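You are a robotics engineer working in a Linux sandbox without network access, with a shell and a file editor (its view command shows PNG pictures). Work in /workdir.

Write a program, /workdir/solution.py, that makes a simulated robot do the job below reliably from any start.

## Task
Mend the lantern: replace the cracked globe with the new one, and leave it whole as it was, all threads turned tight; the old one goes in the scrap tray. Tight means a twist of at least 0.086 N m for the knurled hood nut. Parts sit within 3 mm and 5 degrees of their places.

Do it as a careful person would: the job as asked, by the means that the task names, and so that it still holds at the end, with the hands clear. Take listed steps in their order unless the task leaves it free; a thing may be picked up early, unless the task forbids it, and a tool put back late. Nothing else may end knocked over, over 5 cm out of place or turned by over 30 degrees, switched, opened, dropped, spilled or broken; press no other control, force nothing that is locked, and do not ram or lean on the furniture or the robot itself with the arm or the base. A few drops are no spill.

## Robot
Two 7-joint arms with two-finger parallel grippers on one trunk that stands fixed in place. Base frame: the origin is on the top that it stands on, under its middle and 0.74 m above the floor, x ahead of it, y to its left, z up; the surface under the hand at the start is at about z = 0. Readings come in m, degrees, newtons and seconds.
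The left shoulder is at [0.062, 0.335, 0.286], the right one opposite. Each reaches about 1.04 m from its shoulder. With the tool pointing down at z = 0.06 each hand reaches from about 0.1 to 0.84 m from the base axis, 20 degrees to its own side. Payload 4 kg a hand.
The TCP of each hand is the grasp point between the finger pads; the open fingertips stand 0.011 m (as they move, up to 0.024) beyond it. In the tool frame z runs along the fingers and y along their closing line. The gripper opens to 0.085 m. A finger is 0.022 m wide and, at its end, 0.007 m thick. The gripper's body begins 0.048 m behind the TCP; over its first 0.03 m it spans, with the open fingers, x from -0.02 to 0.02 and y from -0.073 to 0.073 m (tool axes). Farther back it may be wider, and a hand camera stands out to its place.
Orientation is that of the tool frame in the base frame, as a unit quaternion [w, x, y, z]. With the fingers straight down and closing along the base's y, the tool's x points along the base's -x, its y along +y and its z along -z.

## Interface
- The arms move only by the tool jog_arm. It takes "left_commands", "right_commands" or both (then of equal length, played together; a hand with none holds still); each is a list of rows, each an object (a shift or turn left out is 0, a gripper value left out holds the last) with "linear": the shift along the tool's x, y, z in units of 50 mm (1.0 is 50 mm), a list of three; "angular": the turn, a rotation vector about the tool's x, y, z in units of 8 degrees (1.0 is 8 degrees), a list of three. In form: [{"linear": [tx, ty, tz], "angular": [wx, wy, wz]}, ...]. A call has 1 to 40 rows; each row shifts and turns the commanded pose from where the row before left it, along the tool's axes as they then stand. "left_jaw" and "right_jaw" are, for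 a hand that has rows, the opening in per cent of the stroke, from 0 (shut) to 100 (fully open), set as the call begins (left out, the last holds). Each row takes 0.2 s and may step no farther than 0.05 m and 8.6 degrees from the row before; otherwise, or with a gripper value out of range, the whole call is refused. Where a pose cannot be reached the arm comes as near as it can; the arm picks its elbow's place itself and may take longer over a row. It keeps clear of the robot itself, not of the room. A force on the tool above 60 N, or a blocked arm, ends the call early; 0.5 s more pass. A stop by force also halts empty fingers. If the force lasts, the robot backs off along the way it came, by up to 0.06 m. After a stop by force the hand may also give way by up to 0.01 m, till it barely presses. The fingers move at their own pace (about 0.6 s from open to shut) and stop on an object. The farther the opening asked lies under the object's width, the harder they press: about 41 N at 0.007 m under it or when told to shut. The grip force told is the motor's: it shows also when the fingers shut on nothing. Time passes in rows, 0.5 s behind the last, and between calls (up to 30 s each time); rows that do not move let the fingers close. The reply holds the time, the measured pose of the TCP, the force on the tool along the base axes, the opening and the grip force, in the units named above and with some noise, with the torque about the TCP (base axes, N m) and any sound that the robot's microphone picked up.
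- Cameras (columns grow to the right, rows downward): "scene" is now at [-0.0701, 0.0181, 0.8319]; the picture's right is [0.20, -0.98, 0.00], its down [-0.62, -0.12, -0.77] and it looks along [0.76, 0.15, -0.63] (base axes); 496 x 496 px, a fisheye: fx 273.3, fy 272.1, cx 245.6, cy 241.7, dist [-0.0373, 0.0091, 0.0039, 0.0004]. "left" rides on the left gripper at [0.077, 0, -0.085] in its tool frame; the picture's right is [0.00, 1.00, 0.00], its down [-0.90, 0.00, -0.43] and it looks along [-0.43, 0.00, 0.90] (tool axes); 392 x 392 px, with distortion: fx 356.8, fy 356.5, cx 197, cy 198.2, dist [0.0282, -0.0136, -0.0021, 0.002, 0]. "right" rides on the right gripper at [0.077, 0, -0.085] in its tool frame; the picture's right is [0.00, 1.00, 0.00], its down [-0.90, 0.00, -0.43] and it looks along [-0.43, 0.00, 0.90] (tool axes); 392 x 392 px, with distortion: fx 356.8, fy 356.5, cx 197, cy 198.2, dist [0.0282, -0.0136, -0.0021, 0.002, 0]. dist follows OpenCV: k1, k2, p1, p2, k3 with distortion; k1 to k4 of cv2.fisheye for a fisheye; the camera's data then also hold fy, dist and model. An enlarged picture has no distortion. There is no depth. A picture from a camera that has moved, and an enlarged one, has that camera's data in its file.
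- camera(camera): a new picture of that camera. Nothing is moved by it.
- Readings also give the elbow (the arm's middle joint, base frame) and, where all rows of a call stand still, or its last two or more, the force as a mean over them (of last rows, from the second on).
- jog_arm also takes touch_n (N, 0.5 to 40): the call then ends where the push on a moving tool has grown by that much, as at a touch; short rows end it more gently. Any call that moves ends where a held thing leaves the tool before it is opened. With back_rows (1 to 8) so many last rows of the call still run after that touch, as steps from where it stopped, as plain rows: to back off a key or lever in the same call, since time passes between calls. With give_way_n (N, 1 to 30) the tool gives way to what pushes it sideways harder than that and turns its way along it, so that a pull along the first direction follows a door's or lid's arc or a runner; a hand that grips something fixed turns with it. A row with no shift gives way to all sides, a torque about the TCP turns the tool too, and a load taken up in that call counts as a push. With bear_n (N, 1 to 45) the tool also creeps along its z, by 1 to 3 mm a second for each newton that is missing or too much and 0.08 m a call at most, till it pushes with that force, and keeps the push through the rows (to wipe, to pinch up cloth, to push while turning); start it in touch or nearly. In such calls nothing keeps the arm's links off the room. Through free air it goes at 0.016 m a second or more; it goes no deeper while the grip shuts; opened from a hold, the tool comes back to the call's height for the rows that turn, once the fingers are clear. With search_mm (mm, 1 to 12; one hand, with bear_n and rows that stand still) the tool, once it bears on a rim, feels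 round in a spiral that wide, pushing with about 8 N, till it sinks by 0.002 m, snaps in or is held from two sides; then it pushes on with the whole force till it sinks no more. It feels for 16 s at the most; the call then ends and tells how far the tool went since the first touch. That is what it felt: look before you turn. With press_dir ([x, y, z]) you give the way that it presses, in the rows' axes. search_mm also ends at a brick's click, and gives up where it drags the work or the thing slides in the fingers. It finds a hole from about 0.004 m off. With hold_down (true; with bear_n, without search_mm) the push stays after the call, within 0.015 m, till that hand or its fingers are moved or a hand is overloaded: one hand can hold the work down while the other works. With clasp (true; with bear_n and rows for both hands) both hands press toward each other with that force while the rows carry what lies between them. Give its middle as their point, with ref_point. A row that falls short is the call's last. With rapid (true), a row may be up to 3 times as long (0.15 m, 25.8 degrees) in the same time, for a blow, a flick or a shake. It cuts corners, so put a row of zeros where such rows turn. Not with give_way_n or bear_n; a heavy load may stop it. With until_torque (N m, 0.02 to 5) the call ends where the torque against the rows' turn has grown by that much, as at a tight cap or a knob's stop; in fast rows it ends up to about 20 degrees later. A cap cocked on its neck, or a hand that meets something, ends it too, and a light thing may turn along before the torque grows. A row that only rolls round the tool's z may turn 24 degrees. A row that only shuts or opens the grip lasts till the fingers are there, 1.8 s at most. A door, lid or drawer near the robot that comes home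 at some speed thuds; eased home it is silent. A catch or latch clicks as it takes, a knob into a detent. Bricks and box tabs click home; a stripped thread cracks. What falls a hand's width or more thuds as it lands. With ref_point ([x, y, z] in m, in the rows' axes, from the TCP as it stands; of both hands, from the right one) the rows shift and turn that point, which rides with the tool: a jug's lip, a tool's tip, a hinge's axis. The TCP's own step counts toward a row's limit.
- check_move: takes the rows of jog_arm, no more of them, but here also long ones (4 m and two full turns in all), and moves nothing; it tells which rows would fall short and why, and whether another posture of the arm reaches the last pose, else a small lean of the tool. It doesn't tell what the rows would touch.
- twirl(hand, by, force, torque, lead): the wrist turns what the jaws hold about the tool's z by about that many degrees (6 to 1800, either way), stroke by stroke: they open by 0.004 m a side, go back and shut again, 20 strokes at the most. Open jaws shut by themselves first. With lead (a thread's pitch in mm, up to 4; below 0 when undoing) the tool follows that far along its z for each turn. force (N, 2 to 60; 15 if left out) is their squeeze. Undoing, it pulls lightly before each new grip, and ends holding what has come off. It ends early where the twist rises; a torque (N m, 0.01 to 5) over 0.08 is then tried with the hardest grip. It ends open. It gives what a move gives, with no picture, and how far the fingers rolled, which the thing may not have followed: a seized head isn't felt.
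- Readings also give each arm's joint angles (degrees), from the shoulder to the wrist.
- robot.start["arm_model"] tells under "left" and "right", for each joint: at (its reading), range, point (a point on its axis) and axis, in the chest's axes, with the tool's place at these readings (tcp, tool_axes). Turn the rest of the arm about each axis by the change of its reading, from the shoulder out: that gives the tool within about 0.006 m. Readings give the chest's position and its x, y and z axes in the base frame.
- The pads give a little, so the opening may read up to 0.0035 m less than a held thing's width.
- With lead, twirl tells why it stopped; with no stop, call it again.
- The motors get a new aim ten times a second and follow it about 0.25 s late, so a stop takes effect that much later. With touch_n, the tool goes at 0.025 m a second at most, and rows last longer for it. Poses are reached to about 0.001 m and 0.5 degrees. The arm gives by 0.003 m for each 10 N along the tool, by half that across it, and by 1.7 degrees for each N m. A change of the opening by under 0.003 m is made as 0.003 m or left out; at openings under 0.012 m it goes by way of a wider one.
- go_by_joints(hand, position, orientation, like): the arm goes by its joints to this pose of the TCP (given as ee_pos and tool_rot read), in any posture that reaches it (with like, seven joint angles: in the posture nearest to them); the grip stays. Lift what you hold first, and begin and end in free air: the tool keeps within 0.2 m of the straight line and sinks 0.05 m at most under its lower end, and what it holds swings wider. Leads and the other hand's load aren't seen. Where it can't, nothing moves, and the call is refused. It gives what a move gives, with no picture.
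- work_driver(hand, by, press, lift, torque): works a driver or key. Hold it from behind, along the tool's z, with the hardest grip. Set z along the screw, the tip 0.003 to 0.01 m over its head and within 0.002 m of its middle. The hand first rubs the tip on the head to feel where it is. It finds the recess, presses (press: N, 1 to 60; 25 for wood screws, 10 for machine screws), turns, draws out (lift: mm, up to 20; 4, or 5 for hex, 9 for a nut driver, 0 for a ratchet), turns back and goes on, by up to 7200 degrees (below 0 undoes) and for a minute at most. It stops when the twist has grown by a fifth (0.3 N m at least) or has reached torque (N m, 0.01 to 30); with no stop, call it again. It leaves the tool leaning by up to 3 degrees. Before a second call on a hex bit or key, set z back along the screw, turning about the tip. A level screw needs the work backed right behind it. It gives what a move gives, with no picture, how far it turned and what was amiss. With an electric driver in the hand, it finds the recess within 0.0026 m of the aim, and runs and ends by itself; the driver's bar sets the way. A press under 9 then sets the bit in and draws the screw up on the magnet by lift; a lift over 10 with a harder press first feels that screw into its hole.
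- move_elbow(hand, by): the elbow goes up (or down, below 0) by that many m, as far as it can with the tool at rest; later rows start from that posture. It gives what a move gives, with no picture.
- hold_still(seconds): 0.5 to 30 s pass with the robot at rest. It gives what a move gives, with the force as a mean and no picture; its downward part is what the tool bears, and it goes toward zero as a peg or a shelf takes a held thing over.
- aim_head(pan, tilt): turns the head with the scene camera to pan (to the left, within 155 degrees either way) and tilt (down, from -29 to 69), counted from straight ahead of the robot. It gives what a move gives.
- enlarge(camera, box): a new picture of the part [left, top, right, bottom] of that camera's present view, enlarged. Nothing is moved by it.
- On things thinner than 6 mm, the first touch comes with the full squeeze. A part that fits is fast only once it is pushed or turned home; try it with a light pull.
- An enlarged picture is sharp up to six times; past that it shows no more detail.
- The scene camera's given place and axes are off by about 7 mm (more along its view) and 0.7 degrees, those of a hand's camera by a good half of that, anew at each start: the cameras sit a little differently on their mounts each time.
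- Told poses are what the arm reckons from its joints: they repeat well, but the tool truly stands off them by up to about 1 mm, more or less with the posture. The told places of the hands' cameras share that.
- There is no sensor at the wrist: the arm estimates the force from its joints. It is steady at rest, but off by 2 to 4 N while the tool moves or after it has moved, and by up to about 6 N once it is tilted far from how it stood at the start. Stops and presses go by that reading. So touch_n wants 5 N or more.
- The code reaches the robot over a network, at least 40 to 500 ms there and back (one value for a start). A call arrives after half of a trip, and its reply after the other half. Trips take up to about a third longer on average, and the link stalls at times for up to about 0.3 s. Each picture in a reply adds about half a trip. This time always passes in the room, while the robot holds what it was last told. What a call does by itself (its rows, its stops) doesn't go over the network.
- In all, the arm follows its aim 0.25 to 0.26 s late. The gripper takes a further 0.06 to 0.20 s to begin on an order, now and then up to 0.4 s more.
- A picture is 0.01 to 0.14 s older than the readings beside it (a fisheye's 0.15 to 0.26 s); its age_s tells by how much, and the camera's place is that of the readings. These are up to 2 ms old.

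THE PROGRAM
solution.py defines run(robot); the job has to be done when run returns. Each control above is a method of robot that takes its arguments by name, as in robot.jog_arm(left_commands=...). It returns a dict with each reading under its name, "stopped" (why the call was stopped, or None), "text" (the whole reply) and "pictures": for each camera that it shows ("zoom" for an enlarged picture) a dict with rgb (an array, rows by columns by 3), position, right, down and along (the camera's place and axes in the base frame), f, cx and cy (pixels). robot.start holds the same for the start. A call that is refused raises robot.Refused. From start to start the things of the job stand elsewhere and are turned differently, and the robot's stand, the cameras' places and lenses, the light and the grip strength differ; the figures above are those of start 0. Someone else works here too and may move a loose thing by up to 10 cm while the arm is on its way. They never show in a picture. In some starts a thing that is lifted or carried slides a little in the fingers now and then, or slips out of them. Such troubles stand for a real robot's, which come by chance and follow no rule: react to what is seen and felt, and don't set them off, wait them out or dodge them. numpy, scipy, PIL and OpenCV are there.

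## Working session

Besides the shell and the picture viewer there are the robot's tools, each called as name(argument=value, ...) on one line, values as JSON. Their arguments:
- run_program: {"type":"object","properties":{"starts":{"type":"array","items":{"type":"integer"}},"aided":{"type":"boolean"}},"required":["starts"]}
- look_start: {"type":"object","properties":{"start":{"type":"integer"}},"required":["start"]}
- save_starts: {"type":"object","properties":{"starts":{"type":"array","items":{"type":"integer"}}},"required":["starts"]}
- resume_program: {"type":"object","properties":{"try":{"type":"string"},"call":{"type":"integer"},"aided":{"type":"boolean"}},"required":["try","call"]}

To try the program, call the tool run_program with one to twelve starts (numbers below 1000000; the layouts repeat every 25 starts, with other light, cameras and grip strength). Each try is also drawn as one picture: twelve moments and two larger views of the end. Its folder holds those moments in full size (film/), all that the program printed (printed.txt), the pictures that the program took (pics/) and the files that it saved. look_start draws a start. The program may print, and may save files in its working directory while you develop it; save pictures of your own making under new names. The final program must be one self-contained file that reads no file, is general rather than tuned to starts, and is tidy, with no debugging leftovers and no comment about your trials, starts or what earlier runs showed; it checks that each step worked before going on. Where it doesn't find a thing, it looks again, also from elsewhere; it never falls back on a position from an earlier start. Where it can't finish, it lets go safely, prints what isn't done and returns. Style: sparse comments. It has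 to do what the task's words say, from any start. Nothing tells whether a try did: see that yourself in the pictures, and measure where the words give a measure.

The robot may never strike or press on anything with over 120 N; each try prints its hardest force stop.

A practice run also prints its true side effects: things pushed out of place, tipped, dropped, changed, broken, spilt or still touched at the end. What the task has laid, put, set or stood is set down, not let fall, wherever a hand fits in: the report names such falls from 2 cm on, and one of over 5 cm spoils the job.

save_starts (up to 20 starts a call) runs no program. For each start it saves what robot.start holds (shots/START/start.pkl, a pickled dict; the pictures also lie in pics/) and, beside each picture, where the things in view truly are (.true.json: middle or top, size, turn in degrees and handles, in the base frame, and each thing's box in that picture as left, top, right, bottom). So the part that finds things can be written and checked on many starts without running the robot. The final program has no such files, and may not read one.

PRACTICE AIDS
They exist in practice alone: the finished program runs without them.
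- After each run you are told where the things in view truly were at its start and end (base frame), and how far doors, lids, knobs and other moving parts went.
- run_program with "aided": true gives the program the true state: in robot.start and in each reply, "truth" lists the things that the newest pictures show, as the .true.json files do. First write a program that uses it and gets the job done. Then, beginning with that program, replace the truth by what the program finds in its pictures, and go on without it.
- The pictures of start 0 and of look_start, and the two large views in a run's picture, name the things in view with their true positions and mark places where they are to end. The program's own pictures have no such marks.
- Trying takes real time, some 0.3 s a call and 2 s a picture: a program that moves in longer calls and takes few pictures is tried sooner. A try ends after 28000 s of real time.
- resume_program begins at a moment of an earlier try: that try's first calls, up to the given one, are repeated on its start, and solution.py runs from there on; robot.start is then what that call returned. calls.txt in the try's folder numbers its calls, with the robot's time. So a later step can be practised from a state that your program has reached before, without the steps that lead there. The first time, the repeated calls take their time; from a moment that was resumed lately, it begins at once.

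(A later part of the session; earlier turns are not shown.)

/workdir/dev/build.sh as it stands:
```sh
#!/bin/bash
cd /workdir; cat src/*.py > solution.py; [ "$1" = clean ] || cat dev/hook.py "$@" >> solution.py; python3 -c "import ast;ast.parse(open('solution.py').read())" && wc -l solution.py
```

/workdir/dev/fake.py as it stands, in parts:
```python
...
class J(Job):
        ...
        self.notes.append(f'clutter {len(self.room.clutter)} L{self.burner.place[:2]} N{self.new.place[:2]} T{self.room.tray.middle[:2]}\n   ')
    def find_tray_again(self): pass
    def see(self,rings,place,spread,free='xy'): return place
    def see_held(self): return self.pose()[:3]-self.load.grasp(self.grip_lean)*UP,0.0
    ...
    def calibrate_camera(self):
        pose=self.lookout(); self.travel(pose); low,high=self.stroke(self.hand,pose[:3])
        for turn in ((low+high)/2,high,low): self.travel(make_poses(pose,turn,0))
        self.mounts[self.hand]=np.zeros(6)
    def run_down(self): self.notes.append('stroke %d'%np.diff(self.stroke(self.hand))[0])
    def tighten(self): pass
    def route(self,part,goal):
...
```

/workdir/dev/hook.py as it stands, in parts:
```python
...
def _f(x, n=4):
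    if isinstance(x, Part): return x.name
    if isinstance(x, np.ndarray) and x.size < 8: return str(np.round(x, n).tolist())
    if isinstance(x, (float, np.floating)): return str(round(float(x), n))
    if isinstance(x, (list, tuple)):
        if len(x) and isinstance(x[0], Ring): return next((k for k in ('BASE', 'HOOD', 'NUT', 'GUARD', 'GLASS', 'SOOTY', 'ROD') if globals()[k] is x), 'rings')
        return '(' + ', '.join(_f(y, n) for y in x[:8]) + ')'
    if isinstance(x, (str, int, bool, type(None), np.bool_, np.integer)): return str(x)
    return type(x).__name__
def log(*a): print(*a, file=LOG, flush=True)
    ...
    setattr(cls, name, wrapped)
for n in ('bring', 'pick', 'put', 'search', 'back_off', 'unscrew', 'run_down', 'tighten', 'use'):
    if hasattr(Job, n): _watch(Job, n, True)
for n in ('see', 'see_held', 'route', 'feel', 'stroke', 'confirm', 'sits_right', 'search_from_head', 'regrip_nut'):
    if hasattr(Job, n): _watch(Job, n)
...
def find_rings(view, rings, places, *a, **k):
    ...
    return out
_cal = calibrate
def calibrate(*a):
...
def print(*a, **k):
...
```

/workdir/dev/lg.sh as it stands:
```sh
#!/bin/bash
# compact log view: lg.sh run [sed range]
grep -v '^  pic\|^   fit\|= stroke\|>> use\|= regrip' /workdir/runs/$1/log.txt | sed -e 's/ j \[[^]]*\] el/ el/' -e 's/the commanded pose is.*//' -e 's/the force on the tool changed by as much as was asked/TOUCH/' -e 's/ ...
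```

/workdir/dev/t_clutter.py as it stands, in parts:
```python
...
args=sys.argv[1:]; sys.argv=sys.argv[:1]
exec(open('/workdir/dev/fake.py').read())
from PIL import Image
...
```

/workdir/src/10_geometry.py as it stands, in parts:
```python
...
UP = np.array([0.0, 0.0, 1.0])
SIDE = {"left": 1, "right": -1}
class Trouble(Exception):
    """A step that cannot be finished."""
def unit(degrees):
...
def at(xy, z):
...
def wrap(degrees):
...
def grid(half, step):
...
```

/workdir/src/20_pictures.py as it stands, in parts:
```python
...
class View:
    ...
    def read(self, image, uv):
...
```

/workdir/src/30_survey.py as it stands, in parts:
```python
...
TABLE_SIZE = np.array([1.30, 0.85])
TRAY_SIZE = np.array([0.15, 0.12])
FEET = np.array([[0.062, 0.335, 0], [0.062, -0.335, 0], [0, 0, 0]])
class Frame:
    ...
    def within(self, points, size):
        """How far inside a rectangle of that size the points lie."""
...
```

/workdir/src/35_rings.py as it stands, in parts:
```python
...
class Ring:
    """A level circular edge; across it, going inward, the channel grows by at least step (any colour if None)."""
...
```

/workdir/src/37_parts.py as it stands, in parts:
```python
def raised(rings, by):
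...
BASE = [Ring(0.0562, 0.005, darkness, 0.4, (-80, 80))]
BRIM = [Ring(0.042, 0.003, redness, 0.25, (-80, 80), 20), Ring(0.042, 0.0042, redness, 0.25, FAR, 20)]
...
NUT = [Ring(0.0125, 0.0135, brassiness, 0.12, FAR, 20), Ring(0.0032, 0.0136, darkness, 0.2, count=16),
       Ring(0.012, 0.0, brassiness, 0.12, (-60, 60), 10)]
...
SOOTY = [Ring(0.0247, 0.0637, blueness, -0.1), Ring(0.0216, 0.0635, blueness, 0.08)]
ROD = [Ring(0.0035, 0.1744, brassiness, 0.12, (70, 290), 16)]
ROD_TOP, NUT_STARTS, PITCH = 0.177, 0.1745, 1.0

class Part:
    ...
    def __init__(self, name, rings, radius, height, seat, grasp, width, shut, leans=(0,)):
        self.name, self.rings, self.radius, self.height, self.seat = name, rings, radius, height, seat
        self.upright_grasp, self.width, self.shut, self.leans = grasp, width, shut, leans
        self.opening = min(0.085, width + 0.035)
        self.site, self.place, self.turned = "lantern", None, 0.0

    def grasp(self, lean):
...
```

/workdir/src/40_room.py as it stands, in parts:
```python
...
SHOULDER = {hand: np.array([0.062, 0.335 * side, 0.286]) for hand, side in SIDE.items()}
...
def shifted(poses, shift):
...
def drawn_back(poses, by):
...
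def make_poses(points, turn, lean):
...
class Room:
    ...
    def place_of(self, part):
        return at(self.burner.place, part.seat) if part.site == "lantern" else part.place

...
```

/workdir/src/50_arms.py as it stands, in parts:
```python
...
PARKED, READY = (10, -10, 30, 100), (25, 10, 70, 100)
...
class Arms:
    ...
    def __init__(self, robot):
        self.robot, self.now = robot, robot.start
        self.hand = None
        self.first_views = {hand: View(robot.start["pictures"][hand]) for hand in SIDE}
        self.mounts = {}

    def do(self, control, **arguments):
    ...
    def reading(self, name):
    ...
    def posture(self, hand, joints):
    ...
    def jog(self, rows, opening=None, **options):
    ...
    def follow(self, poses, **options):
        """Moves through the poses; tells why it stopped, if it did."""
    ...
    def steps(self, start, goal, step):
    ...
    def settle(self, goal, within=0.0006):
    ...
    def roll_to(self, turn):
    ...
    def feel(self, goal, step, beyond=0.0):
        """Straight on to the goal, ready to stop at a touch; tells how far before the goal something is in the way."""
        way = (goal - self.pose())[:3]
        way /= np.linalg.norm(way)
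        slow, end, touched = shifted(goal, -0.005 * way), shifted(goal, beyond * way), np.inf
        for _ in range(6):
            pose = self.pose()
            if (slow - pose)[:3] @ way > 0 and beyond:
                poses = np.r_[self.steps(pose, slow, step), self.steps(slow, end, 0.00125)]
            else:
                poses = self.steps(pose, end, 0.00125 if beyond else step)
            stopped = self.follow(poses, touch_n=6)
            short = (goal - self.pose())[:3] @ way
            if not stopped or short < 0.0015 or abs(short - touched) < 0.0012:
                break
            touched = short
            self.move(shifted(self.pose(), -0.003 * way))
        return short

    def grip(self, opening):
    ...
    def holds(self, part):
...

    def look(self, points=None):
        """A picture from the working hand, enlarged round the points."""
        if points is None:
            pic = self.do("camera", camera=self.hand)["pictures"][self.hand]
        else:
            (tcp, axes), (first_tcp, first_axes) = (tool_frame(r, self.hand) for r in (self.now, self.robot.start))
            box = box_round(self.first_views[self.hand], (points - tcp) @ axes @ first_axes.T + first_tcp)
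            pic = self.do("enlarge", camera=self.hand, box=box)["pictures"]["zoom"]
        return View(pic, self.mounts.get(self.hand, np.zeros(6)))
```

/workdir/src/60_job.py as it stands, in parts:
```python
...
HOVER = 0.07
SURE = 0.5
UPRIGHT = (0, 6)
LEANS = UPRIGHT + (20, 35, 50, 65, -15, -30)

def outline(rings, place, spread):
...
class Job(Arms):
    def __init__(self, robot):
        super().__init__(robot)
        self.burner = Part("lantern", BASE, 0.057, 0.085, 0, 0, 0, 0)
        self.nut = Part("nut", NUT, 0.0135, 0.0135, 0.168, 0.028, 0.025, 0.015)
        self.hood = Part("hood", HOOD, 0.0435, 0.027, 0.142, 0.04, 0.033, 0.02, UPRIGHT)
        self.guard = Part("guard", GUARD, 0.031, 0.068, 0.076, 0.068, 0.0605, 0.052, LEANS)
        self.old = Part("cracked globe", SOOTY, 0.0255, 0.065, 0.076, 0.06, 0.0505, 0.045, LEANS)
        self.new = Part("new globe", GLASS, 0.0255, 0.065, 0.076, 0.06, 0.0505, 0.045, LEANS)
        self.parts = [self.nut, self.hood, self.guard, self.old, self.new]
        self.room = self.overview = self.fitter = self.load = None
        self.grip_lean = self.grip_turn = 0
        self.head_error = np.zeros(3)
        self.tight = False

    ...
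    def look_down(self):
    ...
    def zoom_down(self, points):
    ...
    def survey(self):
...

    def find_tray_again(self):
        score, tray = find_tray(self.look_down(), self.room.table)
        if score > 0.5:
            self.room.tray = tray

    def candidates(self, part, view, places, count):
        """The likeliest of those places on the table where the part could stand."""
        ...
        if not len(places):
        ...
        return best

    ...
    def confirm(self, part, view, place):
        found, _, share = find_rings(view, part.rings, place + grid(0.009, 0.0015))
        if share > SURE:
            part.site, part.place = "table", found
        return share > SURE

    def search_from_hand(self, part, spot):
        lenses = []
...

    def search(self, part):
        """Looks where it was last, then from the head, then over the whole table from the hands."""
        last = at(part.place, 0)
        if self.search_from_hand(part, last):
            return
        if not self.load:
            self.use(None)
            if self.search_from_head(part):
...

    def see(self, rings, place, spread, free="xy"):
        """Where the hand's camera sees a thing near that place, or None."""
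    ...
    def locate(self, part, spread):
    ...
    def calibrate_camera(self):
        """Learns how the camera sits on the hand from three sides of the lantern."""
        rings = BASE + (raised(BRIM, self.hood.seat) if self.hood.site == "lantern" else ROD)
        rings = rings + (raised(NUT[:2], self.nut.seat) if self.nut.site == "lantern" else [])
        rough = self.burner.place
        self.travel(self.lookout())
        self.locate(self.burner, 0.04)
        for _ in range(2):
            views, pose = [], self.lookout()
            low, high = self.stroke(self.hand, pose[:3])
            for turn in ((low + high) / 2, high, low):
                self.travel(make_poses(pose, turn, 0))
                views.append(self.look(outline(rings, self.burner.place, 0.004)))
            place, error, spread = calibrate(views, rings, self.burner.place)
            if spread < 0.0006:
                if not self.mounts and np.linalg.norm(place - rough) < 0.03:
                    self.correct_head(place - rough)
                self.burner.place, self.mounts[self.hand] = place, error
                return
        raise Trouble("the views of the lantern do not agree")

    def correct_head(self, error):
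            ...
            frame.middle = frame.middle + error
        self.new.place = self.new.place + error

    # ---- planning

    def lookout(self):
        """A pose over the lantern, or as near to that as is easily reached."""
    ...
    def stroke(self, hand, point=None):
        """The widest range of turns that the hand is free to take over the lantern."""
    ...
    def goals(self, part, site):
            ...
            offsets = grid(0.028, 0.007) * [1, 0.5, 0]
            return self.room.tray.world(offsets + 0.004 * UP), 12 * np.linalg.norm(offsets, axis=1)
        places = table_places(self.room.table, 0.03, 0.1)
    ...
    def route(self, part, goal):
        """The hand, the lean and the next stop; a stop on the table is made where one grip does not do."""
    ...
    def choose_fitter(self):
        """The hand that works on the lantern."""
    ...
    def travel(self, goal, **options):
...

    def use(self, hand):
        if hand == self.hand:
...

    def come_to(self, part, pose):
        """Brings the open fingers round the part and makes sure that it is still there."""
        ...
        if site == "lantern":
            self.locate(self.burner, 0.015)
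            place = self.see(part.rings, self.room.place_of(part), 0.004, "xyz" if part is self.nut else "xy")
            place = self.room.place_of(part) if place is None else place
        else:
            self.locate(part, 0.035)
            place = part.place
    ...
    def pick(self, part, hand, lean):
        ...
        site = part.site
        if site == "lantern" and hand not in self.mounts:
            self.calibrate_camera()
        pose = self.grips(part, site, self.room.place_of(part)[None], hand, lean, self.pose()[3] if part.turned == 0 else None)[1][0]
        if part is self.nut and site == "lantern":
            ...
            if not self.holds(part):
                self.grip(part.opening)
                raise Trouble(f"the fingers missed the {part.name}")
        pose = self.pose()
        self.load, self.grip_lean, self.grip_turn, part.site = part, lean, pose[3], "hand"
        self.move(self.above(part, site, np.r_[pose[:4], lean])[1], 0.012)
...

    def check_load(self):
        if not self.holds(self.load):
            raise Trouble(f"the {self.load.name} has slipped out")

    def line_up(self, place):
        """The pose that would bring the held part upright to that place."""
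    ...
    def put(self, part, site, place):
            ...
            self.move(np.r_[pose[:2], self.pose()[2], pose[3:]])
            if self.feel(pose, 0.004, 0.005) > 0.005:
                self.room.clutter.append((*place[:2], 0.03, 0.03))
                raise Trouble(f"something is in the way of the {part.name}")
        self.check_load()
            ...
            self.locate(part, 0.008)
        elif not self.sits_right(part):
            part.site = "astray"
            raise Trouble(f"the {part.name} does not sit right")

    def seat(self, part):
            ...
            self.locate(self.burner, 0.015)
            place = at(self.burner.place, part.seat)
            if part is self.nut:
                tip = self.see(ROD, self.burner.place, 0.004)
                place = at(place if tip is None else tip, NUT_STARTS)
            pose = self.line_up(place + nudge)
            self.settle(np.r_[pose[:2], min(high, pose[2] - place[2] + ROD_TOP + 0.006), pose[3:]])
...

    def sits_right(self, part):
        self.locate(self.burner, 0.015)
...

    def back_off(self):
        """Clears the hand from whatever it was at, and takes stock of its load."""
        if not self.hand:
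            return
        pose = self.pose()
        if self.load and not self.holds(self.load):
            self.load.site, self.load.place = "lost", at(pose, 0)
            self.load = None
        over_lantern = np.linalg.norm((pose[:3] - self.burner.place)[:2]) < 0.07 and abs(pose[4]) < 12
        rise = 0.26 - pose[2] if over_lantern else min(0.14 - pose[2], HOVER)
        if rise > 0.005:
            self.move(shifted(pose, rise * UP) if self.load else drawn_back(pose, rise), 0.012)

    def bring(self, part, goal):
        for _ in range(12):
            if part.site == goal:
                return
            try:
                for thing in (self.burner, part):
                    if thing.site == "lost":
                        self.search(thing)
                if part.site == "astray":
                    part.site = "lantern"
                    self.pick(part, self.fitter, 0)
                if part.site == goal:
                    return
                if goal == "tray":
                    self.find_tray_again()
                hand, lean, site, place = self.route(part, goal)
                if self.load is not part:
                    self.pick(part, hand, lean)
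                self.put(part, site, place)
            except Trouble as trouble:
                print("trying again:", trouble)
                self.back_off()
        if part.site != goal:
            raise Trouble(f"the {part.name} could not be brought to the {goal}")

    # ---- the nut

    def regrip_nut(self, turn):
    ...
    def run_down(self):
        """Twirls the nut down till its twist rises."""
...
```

```bash
cd /workdir && for s in 0 11; do dev/lg.sh 020_start$s | grep -B1 'bear_n' | grep -v '^--\|##\|TRUE' | cut -c1-125 | head -24; done
```

```text
53.1 j3 ((left_jaw 17.65)) [.4025 .0382 .196] [-165.6 -.2] F [-0.7 .1 -1.9] Tz 0.08 g 0.026 39.8 el 0.08 
55.9 j11 ((bear_n 10)) [.4032 .0378 .1947] [-133.7 -.3] F [-0.7 5.0 10.0] Tz 0.17 g 0.0248 36.7 el 0.06 
102.5 j3 ((left_jaw 17.65)) [.4035 .0385 .1991] [83.9 .2] F [1.4 .9 -1.8] Tz -0.06 g 0.0264 40.5 el 0.05 
104.7 j40 ((bear_n 10) (until_torque .2)) [.4034 .038 .1984] [74.5 -.1] F [1.0 1.2 -2.3] Tz 0.1 g 0.0252 37.2 el 0.04 ['row 6
107.8 j11 ((bear_n 10) (until_torque .2)) [.4033 .0381 .1982] [58.3 -.2] F [-3.8 3.9 9.8] Tz 0.22 g 0.0252 36.8 el 0.03 
114.1 j3 ((left_jaw 17.65)) [.4035 .0381 .1985] [84.0 -.0] F [-0.5 .6 -2.3] Tz -0.08 g 0.0268 40.7 el 0.05 
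117.7 j40 ((bear_n 10) (until_torque .2)) [.4035 .038 .1984] [57.5 -.1] F [.6 1.1 -1.9] Tz 0.08 g 0.0268 40.4 el 0.03 ['row 1
120.7 j11 ((bear_n 10) (until_torque .2)) [.4036 .038 .1983] [41.4 -.1] F [-1.9 1.7 8.1] Tz 0.0 g 0.0268 40.9 el 0.02 
129.3 j3 ((left_jaw 17.65)) [.4036 .0382 .1977] [84.1 -.2] F [1.4 3.6 -3.4] Tz -0.07 g 0.0268 40.6 el 0.05 
131.2 j40 ((bear_n 10) (until_torque .2)) [.4036 .0382 .1976] [77.7 -.2] F [.3 2.0 -.3] Tz -0.06 g 0.0268 40.9 el 0.04 ['row 
134.6 j11 ((bear_n 10) (until_torque .2)) [.4037 .0382 .1975] [61.3 -.5] F [-0.6 1.7 9.3] Tz -0.04 g 0.0268 41.1 el 0.03 
140.7 j3 ((left_jaw 17.65)) [.4034 .0381 .1982] [84.0 -.1] F [.3 -.1 -1.7] Tz 0.08 g 0.0252 37.2 el 0.05 
149.4 j40 ((bear_n 10) (until_torque .2)) [.4037 .0378 .1971] [-64.0 .3] F [-1.7 .3 10.4] Tz -0.04 g 0.0248 38.2 el 0.03 
160.2 j3 ((left_jaw 17.65)) [.4037 .0387 .1973] [83.7 -.3] F [-1.6 .5 -.1] Tz 0.04 g 0.0264 41.1 el 0.04 
172.4 j40 ((bear_n 10) (until_torque .2)) [.4039 .0377 .1944] [-64.2 .6] F [-3.2 -.6 8.8] Tz 0.08 g 0.0248 36.8 el 0.04 
181.6 j3 ((left_jaw 17.65)) [.4039 .0386 .1975] [83.9 .0] F [1.2 -.5 -1.8] Tz -0.01 g 0.0264 41.1 el 0.04 
195.6 j40 ((bear_n 10) (until_torque .2)) [.4036 .0378 .1933] [-61.8 .3] F [1.6 -.9 -1.5] Tz 0.04 g 0.0248 37.0 el 0.04 ['row
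198.4 j11 ((bear_n 10) (until_torque .2)) [.4036 .0378 .1933] [-69.1 .5] F [1.4 -.3 -1.3] Tz 0.05 g 0.0248 36.7 el 0.04 ['row
206.3 j3 ((left_jaw 17.65)) [.4032 .0374 .1967] [-165.7 -.3] F [-0.6 1.0 -2.9] Tz 0.11 g 0.026 39.7 el 0.11 
209.9 j15 ((bear_n 10)) [.4038 .0374 .1953] [-118.0 -.3] F [-0.3 4.0 8.4] Tz 0.06 g 0.0252 37.3 el 0.07 
255.2 j3 ((left_jaw 17.65)) [.4037 .0379 .198] [84.2 .0] F [1.4 .2 -.5] Tz 0.04 g 0.0252 37.2 el 0.04 
259.2 j23 ((bear_n 10) (until_torque .15)) [.4042 .0376 .1972] [61.0 .0] F [-0.5 .2 -1.7] Tz 0.0 g 0.0248 36.7 el 0.02 ['row 
261.1 j23 ((bear_n 10) (until_torque .15)) [.4042 .0376 .1971] [59.9 -.1] F [.2 2.2 -1.3] Tz 0.0 g 0.0248 36.6 el 0.02 ['row 
59.9 j3 ((right_jaw 17.65)) [.2327 .3019 .1972] [-50.1 .0] F [-0.6 -.9 .2] Tz 0.15 g 0.026 33.4 el 0.02 
63.0 j11 ((bear_n 10)) [.2323 .3025 .1962] [-17.9 -.1] F [-1.8 -2.7 10.1] Tz 0.17 g 0.0252 30.6 el 0.01 
111.4 j3 ((right_jaw 17.65)) [.2332 .3018 .1973] [150.0 -.2] F [2.0 -.3 1.5] Tz -0.07 g 0.0264 33.0 el 0.05 
117.5 j40 ((bear_n 10) (until_torque .2)) [.2324 .3023 .1962] [97.0 .1] F [.1 -.6 1.4] Tz 0.14 g 0.0248 29.1 el 0.03 ['row 17
121.2 j11 ((bear_n 10) (until_torque .2)) [.2324 .3023 .1961] [81.0 .3] F [-1.0 -2.7 8.9] Tz 0.07 g 0.0248 29.2 el 0.03 
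132.4 j3 ((right_jaw 17.65)) [.2322 .3022 .1969] [149.9 -.4] F [.0 1.6 .6] Tz 0.02 g 0.0268 32.8 el 0.05 
142.5 j40 ((bear_n 10) (until_torque .2)) [.2329 .3023 .1957] [1.9 .3] F [.6 -2.8 11.0] Tz -0.03 g 0.0268 32.5 el 0.01 
155.4 j3 ((right_jaw 17.65)) [.2328 .3019 .1972] [150.2 -.0] F [-1.6 -.6 .5] Tz -0.04 g 0.026 32.3 el 0.05 
164.8 j40 ((bear_n 10) (until_torque .2)) [.2325 .3023 .196] [2.4 .2] F [-0.5 -2.9 9.9] Tz 0.05 g 0.0248 31.2 el 0.01 
177.6 j3 ((right_jaw 17.65)) [.233 .3021 .1964] [149.7 -.1] F [-1.6 -1.8 .1] Tz -0.15 g 0.0264 32.8 el 0.05 
180.1 j40 ((bear_n 10) (until_torque .2)) [.2328 .3021 .1961] [137.3 -.1] F [-1.2 -3.6 -.5] Tz 0.0 g 0.0264 32.9 el 0.04 ['ro
183.8 j11 ((bear_n 10) (until_torque .2)) [.2325 .3025 .1952] [121.5 .1] F [-3.0 -6.5 9.5] Tz -0.09 g 0.0252 29.6 el 0.04 
191.2 j3 ((right_jaw 17.65)) [.232 .3028 .1968] [149.9 -.1] F [.6 -.3 .5] Tz -0.07 g 0.0268 33.1 el 0.05 
195.1 j40 ((bear_n 10) (until_torque .2)) [.2322 .3031 .1964] [114.1 .1] F [-1.2 .5 .6] Tz -0.19 g 0.0268 32.9 el 0.04 ['row 
197.4 j11 ((bear_n 10) (until_torque .2)) [.2323 .3027 .1964] [113.3 .4] F [-1.1 -.6 .3] Tz -0.28 g 0.0268 33.4 el 0.04 ['row
208.5 j3 ((right_jaw 17.65)) [.2327 .3025 .1972] [-50.1 .2] F [-0.8 -.6 1.0] Tz -0.13 g 0.0252 31.2 el 0.02 
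212.3 j15 ((bear_n 10)) [.2323 .3031 .1965] [-2.1 .2] F [-0.8 -1.6 9.4] Tz 0.02 g 0.0248 30.9 el 0.01 
257.0 j3 ((right_jaw 17.65)) [.2319 .3031 .1967] [149.9 .0] F [.0 1.5 .2] Tz -0.17 g 0.0264 33.3 el 0.04 
259.3 j23 ((bear_n 10) (until_torque .15)) [.2316 .3031 .196] [144.5 .0] F [-0.6 .6 .7] Tz 0.04 g 0.0256 32.4 el 0.04 ['row 7
263.8 j23 ((bear_n 10) (until_torque .15)) [.2317 .304 .1948] [126.6 .0] F [-0.6 -.5 .9] Tz 0.08 g 0.0248 31.2 el 0.04 ['row 
```

```bash
cd /workdir && python3 - <<'E'
def edit(f):
    global s,fn
    fn=f; s=open(f).read()
def rep(a,b):
    global s
    assert s.count(a)==1,(s.count(a),a)
    s=s.replace(a,b); open(fn,'w').write(s)
def between(a,b,new):
    global s
    i=s.index(a); k=s.index(b,i) if b else len(s)
    s=s[:i]+new+s[k:]; open(fn,'w').write(s)
edit('src/37_parts.py')
rep('ROD = [Ring(0.0035, 0.1744, brassiness, 0.12, (70, 290), 16)]\n','')
rep('self.site, self.place, self.turned = "lantern", None, 0.0','self.site, self.place, self.turned, self.astray = "lantern", None, 0.0, False')
edit('src/40_room.py')
rep('if part.site == "lantern" else part.place','if part.site == "lantern" and not part.astray else part.place')
edit('src/50_arms.py')
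rep('''        self.hand = None
''','''        self.hand = self.load = None
''')
rep('''            stopped = self.follow(poses, touch_n=6)
''','''            stopped = self.follow(poses, touch_n=6)
            self.check_load()
''')
rep('''    def look(self, points=None):''','''    def check_load(self):
        if self.load and not self.holds(self.load):
            raise Trouble(f"the {self.load.name} has slipped out")

    def look(self, points=None):''')
edit('src/60_job.py')
rep('self.room = self.overview = self.fitter = self.load = None','self.room = self.overview = self.fitter = None')
between('    def find_tray_again','    def candidates','''    def locate_tray(self):
        for _ in range(2):
            score, tray = find_tray(self.look_down(), self.room.table)
            if score > 0.55:
                break
            self.withdraw()
        if score < 0.42:
            raise Trouble("the tray is not to be seen")
        self.room.tray = tray

''')
rep('''        if share > SURE:
            part.site, part.place = "table", found
        return share > SURE
''','''        if share > SURE:
            in_tray = self.room.tray.within(found, TRAY_SIZE) > 0.01
            part.site, part.place = "tray" if in_tray else "table", at(found, TRAY_FLOOR * in_tray)
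        return share > SURE
''')
rep('''        last = at(part.place, 0)
        if self.search_from_hand(part, last):
            return
''','''        last = at(part.place, 0)
        over_lantern = part is not self.burner and np.linalg.norm(last - self.burner.place) < 0.05
        if over_lantern and self.search_on_lantern(part) or self.search_from_hand(part, last):
            return
''')
rep('''    def search(self, part):''','''    def search_on_lantern(self, part):
        self.use(self.fitter)
        self.travel(self.lookout())
        return self.inspect(part)

    def inspect(self, part):
        """Tells whether the part is on the lantern, and notes if it does not sit right there."""
        self.locate(self.burner, 0.015)
        seat = at(self.burner.place, part.seat)
        view = self.look(outline(part.rings, seat + 0.005 * UP, 0.01))
        found, _, share = find_rings(view, part.rings, seat + grid(0.003, 0.0015), free="xyz")
        high = NUT_STARTS - part.seat if part is self.nut else 0
        if share > SURE and np.linalg.norm((found - seat)[:2]) < 0.0028 and -0.003 < (found - seat)[2] < high + 0.003:
            part.site, part.astray = "lantern", False
            return True
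        places = np.concatenate([seat + grid(0.012, 0.0015) + z * UP for z in np.arange(0, 0.031, 0.003)])
        found, _, share = find_rings(view, part.rings, places, free="pose")
        part.site, part.place, part.astray = ("lantern", found, True) if share > 0.4 else ("lost", seat, False)
        return part.astray

    def search(self, part):''')
rep('''        rings = BASE + (raised(BRIM, self.hood.seat) if self.hood.site == "lantern" else ROD)
        rings = rings + (raised(NUT[:2], self.nut.seat) if self.nut.site == "lantern" else [])
        rough = self.burner.place
        self.travel(self.lookout())
        self.locate(self.burner, 0.04)
        for _ in range(2):
            views, pose = [], self.lookout()
            low, high = self.stroke(self.hand, pose[:3])
            for turn in ((low + high) / 2, high, low):
                self.travel(make_poses(pose, turn, 0))
                views.append(self.look(outline(rings, self.burner.place, 0.004)))
            place, error, spread = calibrate(views, rings, self.burner.place)
            if spread < 0.0006:
                if not self.mounts and np.linalg.norm(place - rough) < 0.03:
                    self.correct_head(place - rough)
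                self.burner.place, self.mounts[self.hand] = place, error
                return
        raise Trouble("the views of the lantern do not agree")
''','''        rings = BASE + raised(BRIM, self.hood.seat) + raised(NUT[:2], self.nut.seat)
        self.recover(self.burner)
        rough = self.burner.place
        self.choose_fitter()
        self.use(self.fitter)
        self.travel(self.lookout())
        self.locate(self.burner, 0.04)
        views, pose = [], self.lookout()
        low, high = self.stroke(self.hand, pose[:3])
        for turn in ((low + high) / 2, high, low):
            self.travel(make_poses(pose, turn, 0))
            views.append(self.look(outline(rings, self.burner.place, 0.004)))
        place, error, spread = calibrate(views, rings, self.burner.place)
        if spread > 0.0007:
            raise Trouble("the views of the lantern do not agree")
        self.correct_head(place - rough)
        self.burner.place, self.mounts[self.hand] = place, error
''')
rep('''        self.new.place = self.new.place + error
''','''        self.new.place = self.new.place + error
        self.room.clutter = [(x + error[0], y + error[1], *size) for x, y, *size in self.room.clutter]
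''')
rep('''    def see(self, rings''','''    def recover(self, part):
        if part.site == "lost":
            self.search(part)

    def see(self, rings''')
rep('offsets + 0.004 * UP','offsets + TRAY_FLOOR * UP')
between('    def use(self, hand):','    def come_to','''    def withdraw(self):
        """Takes the hand up and back, out of the head's view."""
        if self.hand:
            way = -SIDE[self.hand] * READY[0]
            self.travel(make_poses(at(SHOULDER[self.hand] + 0.385 * unit(way), 0.42), way, self.pose()[4] * bool(self.load)))

    def use(self, hand):
        if hand == self.hand:
            return
        if self.hand:
            self.withdraw()
            self.posture(self.hand, PARKED)
        self.hand = hand
        if hand:
            self.posture(hand, READY)

''')
rep('''            self.locate(self.burner, 0.015)
            place = self.see(part.rings, self.room.place_of(part), 0.004, "xyz" if part is self.nut else "xy")
            place = self.room.place_of(part) if place is None else place
''','''            self.locate(self.burner, 0.015)
            place = self.room.place_of(part)
            found = self.see(part.rings, place, 0.006, "xyz" if part is self.nut else "xy")
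            place = place if found is None else found
''')
rep('''        if site == "lantern" and hand not in self.mounts:
            self.calibrate_camera()
''','')
rep('''                self.grip(part.opening)
                raise Trouble(f"the fingers missed the {part.name}")
''','''                self.grip(part.opening)
                part.site, part.place = "lost", self.room.place_of(part)
                raise Trouble(f"the fingers missed the {part.name}")
''')
rep('''self.load, self.grip_lean, self.grip_turn, part.site = part, lean, pose[3], "hand"''','''self.load, self.grip_lean, self.grip_turn, part.site, part.astray = part, lean, pose[3], "hand", False''')
between('    def check_load(self):','    def line_up','')
rep('if self.feel(pose, 0.004, 0.005) > 0.005:','if self.feel(pose, 0.004, 0.009) > 0.009:')
rep('''                self.room.clutter.append((*place[:2], 0.03, 0.03))
''','''                self.room.clutter += [(*place[:2], 0.03, 0.03)] * (site == "table")
''')
rep('''        elif not self.sits_right(part):
            part.site = "astray"
            raise''','''        elif not self.inspect(part) or part.astray:
            raise''')
rep('''            place = at(self.burner.place, part.seat)
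            if part is self.nut:
                tip = self.see(ROD, self.burner.place, 0.004)
                place = at(place if tip is None else tip, NUT_STARTS)
''','''            place = at(self.burner.place, NUT_STARTS if part is self.nut else part.seat)
''')
between('    def sits_right',None,'''    def back_off(self):
        """Clears the hand from whatever it was at, and takes stock of its load."""
        if not self.hand:
            return
        pose = self.pose()
        if self.load and not self.holds(self.load):
            self.load.site, self.load.place = "lost", at(pose, 0)
            self.load = None
        if not self.load:
            self.grip(min(0.085, max(self.reading("finger_gap") + 0.01, 0.06)))
        over_lantern = np.linalg.norm((pose[:3] - self.burner.place)[:2]) < 0.07 and abs(pose[4]) < 12
        rise = 0.255 - pose[2] if over_lantern else min(0.14 - pose[2], HOVER)
        if rise > 0.005:
            self.follow(self.steps(pose, shifted(pose, rise * UP) if self.load else drawn_back(pose, rise), 0.012))

    def bring(self, part, goal):
        for _ in range(4):
            self.recover(self.burner)
            self.recover(part)
            if part.site == goal and not part.astray:
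                return
            if goal == "tray":
                self.locate_tray()
            hand, lean, site, place = self.route(part, goal)
            if self.load is not part:
                self.pick(part, hand, lean)
            self.put(part, site, place)
        raise Trouble(f"the {part.name} does not get to the {goal}")

    # ---- the nut

    def regrip_nut(self, turn):
        """Turns the open fingers back and centres them on the nut; tells whether it is nearly down."""
        self.roll_to(turn)
        place = self.pose()[:3] - self.nut.grasp(0) * UP
        found = self.see(NUT, place, 0.005, "xyz")
        if found is None:
            self.nut.site, self.nut.place = "lost", place
            raise Trouble("the nut is not between the fingers")
        self.settle(make_poses(at(found, np.clip(found[2], self.nut.seat, NUT_STARTS) + self.nut.grasp(0)), turn, 0))
        return found[2] < self.nut.seat + 0.002

    def wrench(self, step, count, **options):
        """Turns the nut while bearing down on it, so that the lantern does not turn along."""
        return self.jog([{}] * 3 + [{"angular": [0.0, 0.0, step / 8]}] * count, bear_n=10, **options)

    def come_to_nut(self, turn):
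        pose = self.come_to(self.nut, make_poses(self.room.place_of(self.nut) + self.nut.grasp(0) * UP, turn, 0))
        return pose[2] < self.nut.seat + self.nut.grasp(0) + 0.002

    def unscrew(self):
        low, high = self.stroke(self.hand)
        if self.come_to_nut(low):
            self.grip(self.nut.shut)
            self.wrench(-4, 11)
            self.grip(self.nut.width + 0.014)
            self.regrip_nut(low)
        for _ in range(int(4000 / (high - low)) + 1):
            self.do("twirl", hand=self.hand, by=low - high + 10, force=20, lead=-PITCH)
            if self.holds(self.nut):
                return
            self.regrip_nut(low)
        raise Trouble("the nut does not come off")

    def tighten(self):
        """Turns on a little; the nut is tight if the twist stops it and twice more lets it go no farther."""
        self.grip(self.nut.shut)
        turns = [self.pose()[3]]
        while len(turns) < 8 and self.wrench(2, 16, until_torque=TWIST) and self.holds(self.nut):
            turns.append(self.pose()[3])
            if len(turns) > 3 and wrap(turns[-3] - turns[-1]) < 9:
                return True
        self.grip(self.nut.width + 0.014)
        return False

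    def fasten(self):
        self.bring(self.nut, "lantern")
        low, high = self.stroke(self.hand)
        if not self.holds(self.nut):
            self.come_to_nut(high)
        for _ in range(int(4000 / (high - low)) + 4):
            self.do("twirl", hand=self.hand, by=high - low - 10, force=20, lead=PITCH, torque=0.06)
            if self.regrip_nut(high):
                self.tight = self.tighten()
                if self.tight:
                    return self.back_off()
                self.regrip_nut(high)
        self.nut.place, self.nut.astray = self.room.place_of(self.nut), True
        raise Trouble("the nut does not go tight")

    # ---- the whole

    def insist(self, step, *arguments):
        for left in range(8, -1, -1):
            try:
                return step(*arguments)
            except Trouble as trouble:
                self.back_off()
                if not left:
                    raise
                print("trying again:", trouble)

    def check_scrap(self):
        self.use(None)
        self.locate_tray()
        if self.old.site == "tray" and not self.confirm(self.old, self.zoom_down(outline(SOOTY, self.old.place, 0.015)), self.old.place):
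            self.old.site = "lost"
        self.bring(self.old, "tray")
        self.use(None)

    def mend(self):
        self.survey()
        self.insist(self.calibrate_camera)
        for part in (self.nut, self.hood, self.guard):
            self.insist(self.bring, part, "table")
        self.insist(self.bring, self.old, "tray")
        for part in (self.new, self.guard, self.hood):
            self.insist(self.bring, part, "lantern")
        self.insist(self.fasten)
        self.insist(self.check_scrap)

    def give_up(self):
        """Sets down what is held, takes the hand away and tells what is not done."""
        try:
            if self.load:
                self.bring(self.load, "table")
            self.use(None)
        except Trouble as trouble:
            print("could not clear the hand away:", trouble)
        for part in self.parts:
            goal = "tray" if part is self.old else "lantern"
            if part.site != goal or part.astray:
                print(f"not done: the {part.name} is not in its place at the {goal}")
        if not self.tight:
            print("not done: the nut has not been turned tight")


def run(robot):
    job = Job(robot)
    try:
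        job.mend()
    except Trouble as trouble:
        print("giving up:", trouble)
        job.give_up()
''')
rep('SURE = 0.5\n','SURE = 0.5\nTWIST = 0.25\n')
edit('src/30_survey.py'); rep('TRAY_SIZE = np.array([0.15, 0.12])','TRAY_SIZE, TRAY_FLOOR = np.array([0.15, 0.12]), 0.004')
edit('dev/hook.py')
rep("('bring', 'pick', 'put', 'search', 'back_off', 'unscrew', 'run_down', 'tighten', 'use')","('bring', 'pick', 'put', 'search', 'back_off', 'unscrew', 'fasten', 'check_scrap', 'use')")
rep("'sits_right', ","'inspect', 'tighten', ")
rep("if globals()[k] is x","if globals().get(k) is x")
rep("_cal = calibrate","""_ft = find_tray
def find_tray(*a):
    out = _ft(*a); log('   TRAY %.2f' % out[0], _f(out[1].middle), out[1].angle); return out
_cal = calibrate""")
edit('dev/fake.py')
rep("def find_tray_again(self): pass","def locate_tray(self): pass\n    def inspect(self,part): return True\n    def check_scrap(self): self.use(None)")
rep("        pose=self.lookout(); self.travel(pose)","        self.choose_fitter(); self.use(self.fitter); pose=self.lookout(); self.travel(pose)")
rep("""    def run_down(self): self.notes.append('stroke %d'%np.diff(self.stroke(self.hand))[0])
    def tighten(self): pass""","""    def tighten(self): self.notes.append('stroke %d'%np.diff(self.stroke(self.hand))[0]); return True""")
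rep("def see(self,rings,place,spread,free='xy'): return place","def see(self,rings,place,spread,free='xy'): return at(place,0.168) if rings is NUT and place[2]>0.1 else place")
E
python3 dev/fake.py 0 8 6; dev/build.sh
```

```text
0  t 256 cpu 6 clutter 0 L[0.404 0.038] N[0.413 0.283] T[ 0.365 -0.28 ]
    nut:l0>tab[0.28, -0.08] hoo:l0>tab[0.22, 0.07] gua:l0>tab[0.55, 0.19] cra:l0>tra new:l0>lan gua:l0>lan hoo:l0>lan nut:l0>lan stroke 250
8  t 276 cpu 6 clutter 0 L[0.683 0.056] N[0.876 0.07 ] T[ 0.24 -0.01]
    nut:l0>tab[0.5, 0.06] hoo:l6>tab[0.74, 0.24] gua:l6>tab[0.56, 0.21] cra:l6>tra new:l35>tab[0.56, -0.06] new:l6>lan gua:l6>lan hoo:l6>lan nut:l0>lan stroke 250
6  t 276 cpu 8 clutter 4 L[0.302 0.157] N[0.242 0.313] T[ 0.063 -0.16 ]
    nut:r0>tab[0.25, -0.01] hoo:r0>tab[0.12, 0.16] gua:r6>tab[0.46, 0.24] cra:r0>tab[0.18, 0.05] cra:r-15>tra new:r0>lan gua:r6>lan hoo:r0>lan nut:r0>lan stroke 250
1326 solution.py
```

run_program(starts=[208,201,221,206,207,211,212,222], aided=true)

```text
start 208: the program ran to its end; ended at 882 s after 352 calls; force stops 0; side effects: none; picture: runs/021_start208/film.png
truly, at the start (base frame, m): lantern burner middle [0.683, 0.056, 0.089], turned -172.0 degrees; new globe middle [0.876, 0.07, 0.033], turned 134.0 degrees; globe guard middle [0.683, 0.056, 0.11], turned -172.0 degrees; lantern hood middle [0.683, 0.056, 0.155], turned -172.0 degrees; knurled hood nut middle [0.683, 0.056, 0.175], turned -172.0 degrees; cracked globe middle [0.683, 0.056, 0.109], turned -172.0 degrees; scrap tray top [0.23, -0.01, 0.004], turned -180.0 degrees; lantern leaflet middle [0.504, -0.278, 0.133], turned 164.0 degrees; scrap tray middle [0.23, -0.01, 0.013], turned -180.0 degrees
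truly, at the end (base frame, m): lantern burner middle [0.683, 0.055, 0.089], turned -172.0 degrees; new globe middle [0.683, 0.055, 0.109], turned 132.0 degrees; globe guard middle [0.681, 0.056, 0.11], turned -171.0 degrees; lantern hood middle [0.682, 0.055, 0.155], turned -172.0 degrees; knurled hood nut middle [0.683, 0.055, 0.175], turned -131.0 degrees; cracked globe middle [0.233, -0.016, 0.037], turned 151.0 degrees
truly, parts that move: starch caddy lid turns from 0 (shut) to 105 (open) degrees: -0 at the start, -0 to -0 on the way, -0 at the end
trying again: stopped in row 5 (left hand): the held thing left the tool; the commanded pose is now the measured one
trying again: stopped in row 5 (left hand): the held thing left the tool; the commanded pose is now the measured one

start 201: the program ran to its end; ended at 467 s after 190 calls; force stops 0; side effects: none; picture: runs/021_start201/film.png
truly, at the start (base frame, m): lantern burner middle [0.239, 0.01, 0.089], turned -88.0 degrees; new globe middle [0.19, 0.368, 0.033], turned 32.0 degrees; globe guard middle [0.239, 0.01, 0.11], turned -88.0 degrees; lantern hood middle [0.239, 0.01, 0.155], turned -88.0 degrees; knurled hood nut middle [0.239, 0.01, 0.175], turned -88.0 degrees; cracked globe middle [0.239, 0.01, 0.109], turned -88.0 degrees; scrap tray top [0.26, -0.37, 0.004], turned -90.0 degrees; lantern leaflet middle [0.503, -0.171, 0.133], turned -95.0 degrees; scrap tray middle [0.26, -0.37, 0.013], turned -90.0 degrees
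truly, at the end (base frame, m): lantern burner middle [0.239, 0.01, 0.089], turned -88.0 degrees; new globe middle [0.19, 0.368, 0.033], turned 32.0 degrees; globe guard middle [0.493, 0.192, 0.034], turned -91.0 degrees; lantern hood middle [0.314, 0.192, 0.014], turned -88.0 degrees; knurled hood nut middle [0.163, -0.139, 0.007], turned 175.0 degrees; cracked globe middle [0.256, -0.372, 0.037], turned -101.0 degrees; scrap tray top [0.26, -0.37, 0.004], turned -90.0 degrees
truly, parts that move: starch caddy lid turns from 0 (shut) to 105 (open) degrees: -0 at the start, -0 to -0 on the way, -0 at the end
trying again: the new globe is not between the fingers
trying again: the new globe is not between the fingers
trying again: the new globe is not between the fingers
trying again: the new globe is not between the fingers
trying again: the new globe is not between the fingers
trying again: the new globe is not between the fingers
trying again: the new globe is not between the fingers
trying again: the new globe is not between the fingers
giving up: the new globe is not between the fingers
not done: the nut is not in its place at the lantern
not done: the hood is not in its place at the lantern
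not done: the guard is not in its place at the lantern
not done: the new globe is not in its place at the lantern
not done: the nut has not been turned tight

start 221: the program ran to its end; ended at 672 s after 253 calls; force stops 0; side effects: none; picture: runs/021_start221/film.png
truly, at the start (base frame, m): lantern burner middle [0.393, -0.091, 0.089], turned 22.0 degrees; new globe middle [0.067, 0.133, 0.033], turned -51.0 degrees; globe guard middle [0.393, -0.091, 0.11], turned 22.0 degrees; lantern hood middle [0.393, -0.091, 0.155], turned 22.0 degrees; knurled hood nut middle [0.393, -0.091, 0.175], turned 22.0 degrees; cracked globe middle [0.393, -0.091, 0.109], turned 22.0 degrees; scrap tray top [0.72, 0.01, 0.004], turned 0.0 degrees; lantern leaflet middle [0.422, 0.307, 0.133], turned -5.0 degrees
truly, at the end (base frame, m): lantern burner middle [0.393, -0.092, 0.089], turned 22.0 degrees; new globe middle [0.393, -0.091, 0.109], turned -51.0 degrees; globe guard middle [0.394, -0.09, 0.11], turned 22.0 degrees; lantern hood middle [0.392, -0.091, 0.155], turned 21.0 degrees; knurled hood nut middle [0.393, -0.092, 0.175], turned 66.0 degrees; cracked globe middle [0.714, 0.01, 0.037], turned 13.0 degrees; scrap tray top [0.72, 0.01, 0.004], turned 0.0 degrees
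truly, parts that move: starch caddy lid turns from 0 (shut) to 105 (open) degrees: -0 at the start, -0 to -0 on the way, -0 at the end

start 206: the program ran to its end; ended at 602 s after 234 calls; force stops 0; side effects: none; picture: runs/021_start206/film.png
truly, at the start (base frame, m): lantern burner middle [0.302, 0.157, 0.089], turned -121.0 degrees; new globe middle [0.242, 0.313, 0.033], turned 162.0 degrees; globe guard middle [0.302, 0.157, 0.11], turned -121.0 degrees; lantern hood middle [0.302, 0.157, 0.155], turned -121.0 degrees; knurled hood nut middle [0.302, 0.157, 0.175], turned -121.0 degrees; cracked globe middle [0.302, 0.157, 0.109], turned -121.0 degrees; scrap tray top [0.064, -0.163, 0.004], turned -135.0 degrees; lantern leaflet middle [0.509, -0.064, 0.133], turned -132.0 degrees; starch caddy lid middle [0.652, 0.498, 0.094], turned to -0.0 degrees (shut 0.0, open 105.0); starch caddy middle [0.651, 0.495, 0.045], turned 148.0 degrees
truly, at the end (base frame, m): lantern burner middle [0.306, 0.155, 0.089], turned -94.0 degrees; new globe middle [0.242, 0.313, 0.033], turned 162.0 degrees; globe guard middle [0.122, 0.141, 0.034], turned -95.0 degrees; lantern hood middle [0.225, -0.01, 0.014], turned -95.0 degrees; knurled hood nut middle [0.461, 0.219, 0.007], turned -10.0 degrees; cracked globe middle [0.379, 0.308, 0.033], turned -105.0 degrees; scrap tray top [0.064, -0.163, 0.004], turned -135.0 degrees
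truly, parts that move: starch caddy lid turns from 0 (shut) to 105 (open) degrees: -0 at the start, -0 to -0 on the way, -0 at the end
trying again: the cracked globe is not where it was
trying again: the cracked globe is not where it was
trying again: the cracked globe is not where it was
trying again: the cracked globe is not where it was
trying again: the cracked globe is not where it was
trying again: the cracked globe is not where it was
trying again: the cracked globe is not where it was
trying again: the cracked globe is not where it was
giving up: the cracked globe is not where it was
not done: the nut is not in its place at the lantern
not done: the hood is not in its place at the lantern
not done: the guard is not in its place at the lantern
not done: the cracked globe is not in its place at the tray
not done: the new globe is not in its place at the lantern
not done: the nut has not been turned tight

start 207: the program ran to its end; ended at 805 s after 325 calls; force stops 0; side effects: none; picture: runs/021_start207/film.png
truly, at the start (base frame, m): lantern burner middle [0.558, 0.0, 0.089], turned -162.0 degrees; new globe middle [0.904, -0.097, 0.033], turned 170.0 degrees; globe guard middle [0.558, 0.0, 0.11], turned -162.0 degrees; lantern hood middle [0.558, 0.0, 0.155], turned -162.0 degrees; knurled hood nut middle [0.558, 0.0, 0.175], turned -162.0 degrees; cracked globe middle [0.558, 0.0, 0.109], turned -162.0 degrees; scrap tray top [0.18, -0.01, 0.004], turned -180.0 degrees; lantern leaflet middle [0.485, -0.243, 0.133], turned -171.0 degrees
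truly, at the end (base frame, m): lantern burner middle [0.558, 0.0, 0.089], turned -162.0 degrees; new globe middle [0.558, 0.0, 0.109], turned 167.0 degrees; globe guard middle [0.559, -0.001, 0.11], turned -172.0 degrees; lantern hood middle [0.558, -0.001, 0.155], turned -167.0 degrees; knurled hood nut middle [0.558, 0.0, 0.175], turned -76.0 degrees; cracked globe middle [0.182, -0.021, 0.037], turned 71.0 degrees; scrap tray top [0.18, -0.01, 0.004], turned -180.0 degrees
truly, parts that move: starch caddy lid turns from 0 (shut) to 105 (open) degrees: -0 at the start, -0 to -0 on the way, -0 at the end
trying again: the cracked globe is not where it was
trying again: the new globe is not where it was

start 211: the program ran to its end; ended at 780 s after 316 calls; force stops 0; side effects: none; picture: runs/021_start211/film.png
truly, at the start (base frame, m): lantern burner middle [0.233, 0.302, 0.089], turned -65.0 degrees; new globe middle [0.218, 0.013, 0.033], turned -98.0 degrees; globe guard middle [0.233, 0.302, 0.11], turned -65.0 degrees; lantern hood middle [0.233, 0.302, 0.155], turned -65.0 degrees; knurled hood nut middle [0.233, 0.302, 0.175], turned -65.0 degrees; cracked globe middle [0.233, 0.302, 0.109], turned -65.0 degrees; scrap tray top [0.31, -0.32, 0.004], turned -90.0 degrees; lantern leaflet middle [0.581, -0.037, 0.133], turned -86.0 degrees; starch caddy lid middle [0.259, 0.563, 0.094], turned to -0.0 degrees (shut 0.0, open 105.0); starch caddy middle [0.26, 0.56, 0.045], turned -167.0 degrees
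truly, at the end (base frame, m): lantern burner middle [0.234, 0.303, 0.089], turned -65.0 degrees; new globe middle [0.233, 0.304, 0.109], turned -98.0 degrees; globe guard middle [0.232, 0.305, 0.11], turned -65.0 degrees; lantern hood middle [0.233, 0.304, 0.155], turned -65.0 degrees; knurled hood nut middle [0.234, 0.303, 0.175], turned -24.0 degrees; cracked globe middle [0.323, -0.321, 0.037], turned -66.0 degrees; scrap tray top [0.31, -0.32, 0.004], turned -90.0 degrees
truly, parts that move: starch caddy lid turns from 0 (shut) to 105 (open) degrees: -0 at the start, -0 to -0 on the way, -0 at the end
trying again: stopped in row 11 (right hand): the held thing left the tool; the commanded pose is now the measured one
trying again: the cracked globe is not where it was

start 212: the program ran to its end; ended at 821 s after 312 calls; force stops 0; side effects: none; picture: runs/021_start212/film.png
truly, at the start (base frame, m): lantern burner middle [0.682, 0.145, 0.089], turned -143.0 degrees; new globe middle [0.928, -0.04, 0.033], turned -84.0 degrees; globe guard middle [0.682, 0.145, 0.11], turned -143.0 degrees; lantern hood middle [0.682, 0.145, 0.155], turned -143.0 degrees; knurled hood nut middle [0.682, 0.145, 0.175], turned -143.0 degrees; cracked globe middle [0.682, 0.145, 0.109], turned -143.0 degrees; scrap tray top [0.18, -0.01, 0.004], turned -180.0 degrees; lantern leaflet middle [0.507, -0.27, 0.133], turned 178.0 degrees; scrap tray middle [0.18, -0.01, 0.013], turned -180.0 degrees
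truly, at the end (base frame, m): lantern burner middle [0.682, 0.145, 0.089], turned -142.0 degrees; new globe middle [0.683, 0.145, 0.109], turned -77.0 degrees; globe guard middle [0.683, 0.144, 0.11], turned -138.0 degrees; lantern hood middle [0.682, 0.144, 0.155], turned -141.0 degrees; knurled hood nut middle [0.682, 0.145, 0.175], turned -116.0 degrees; cracked globe middle [0.174, -0.018, 0.037], turned -138.0 degrees; scrap tray top [0.18, -0.01, 0.004], turned -180.0 degrees
truly, parts that move: starch caddy lid turns from 0 (shut) to 105 (open) degrees: -0 at the start, -0 to -0 on the way, -0 at the end
trying again: the cracked globe is not where it was
trying again: the nut is not between the fingers

start 222: the program ran to its end; ended at 4291 s after 747 calls; force stops 0; side effects: none; picture: runs/021_start222/film.png
truly, at the start (base frame, m): lantern burner middle [0.681, -0.123, 0.089], turned -158.0 degrees; new globe middle [0.858, -0.113, 0.033], turned 124.0 degrees; globe guard middle [0.681, -0.123, 0.11], turned -158.0 degrees; lantern hood middle [0.681, -0.123, 0.155], turned -158.0 degrees; knurled hood nut middle [0.681, -0.123, 0.175], turned -158.0 degrees; cracked globe middle [0.681, -0.123, 0.109], turned -158.0 degrees; scrap tray top [0.516, 0.056, 0.004], turned 25.0 degrees; lantern leaflet middle [0.338, -0.181, 0.133], turned 171.0 degrees
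truly, at the end (base frame, m): lantern burner middle [0.685, -0.201, 0.089], turned -17.0 degrees; new globe middle [0.858, -0.113, 0.033], turned 124.0 degrees; globe guard middle [0.685, -0.201, 0.11], turned -46.0 degrees; lantern hood middle [0.684, -0.202, 0.155], turned -62.0 degrees; knurled hood nut middle [0.685, -0.201, 0.181], turned 14.0 degrees; cracked globe middle [0.684, -0.201, 0.109], turned 30.0 degrees; scrap tray top [0.516, 0.056, 0.004], turned 25.0 degrees
truly, parts that move: starch caddy lid turns from 0 (shut) to 105 (open) degrees: -0 at the start, -0 to -0 on the way, -0 at the end
trying again: the nut does not come off
trying again: the nut does not come off
trying again: the nut does not come off
trying again: the nut does not come off
trying again: the nut does not come off
trying again: the lantern is not where it was
trying again: the nut does not come off
trying again: the nut does not come off
giving up: the nut does not come off
not done: the cracked globe is not in its place at the tray
not done: the new globe is not in its place at the lantern
not done: the nut has not been turned tight
```

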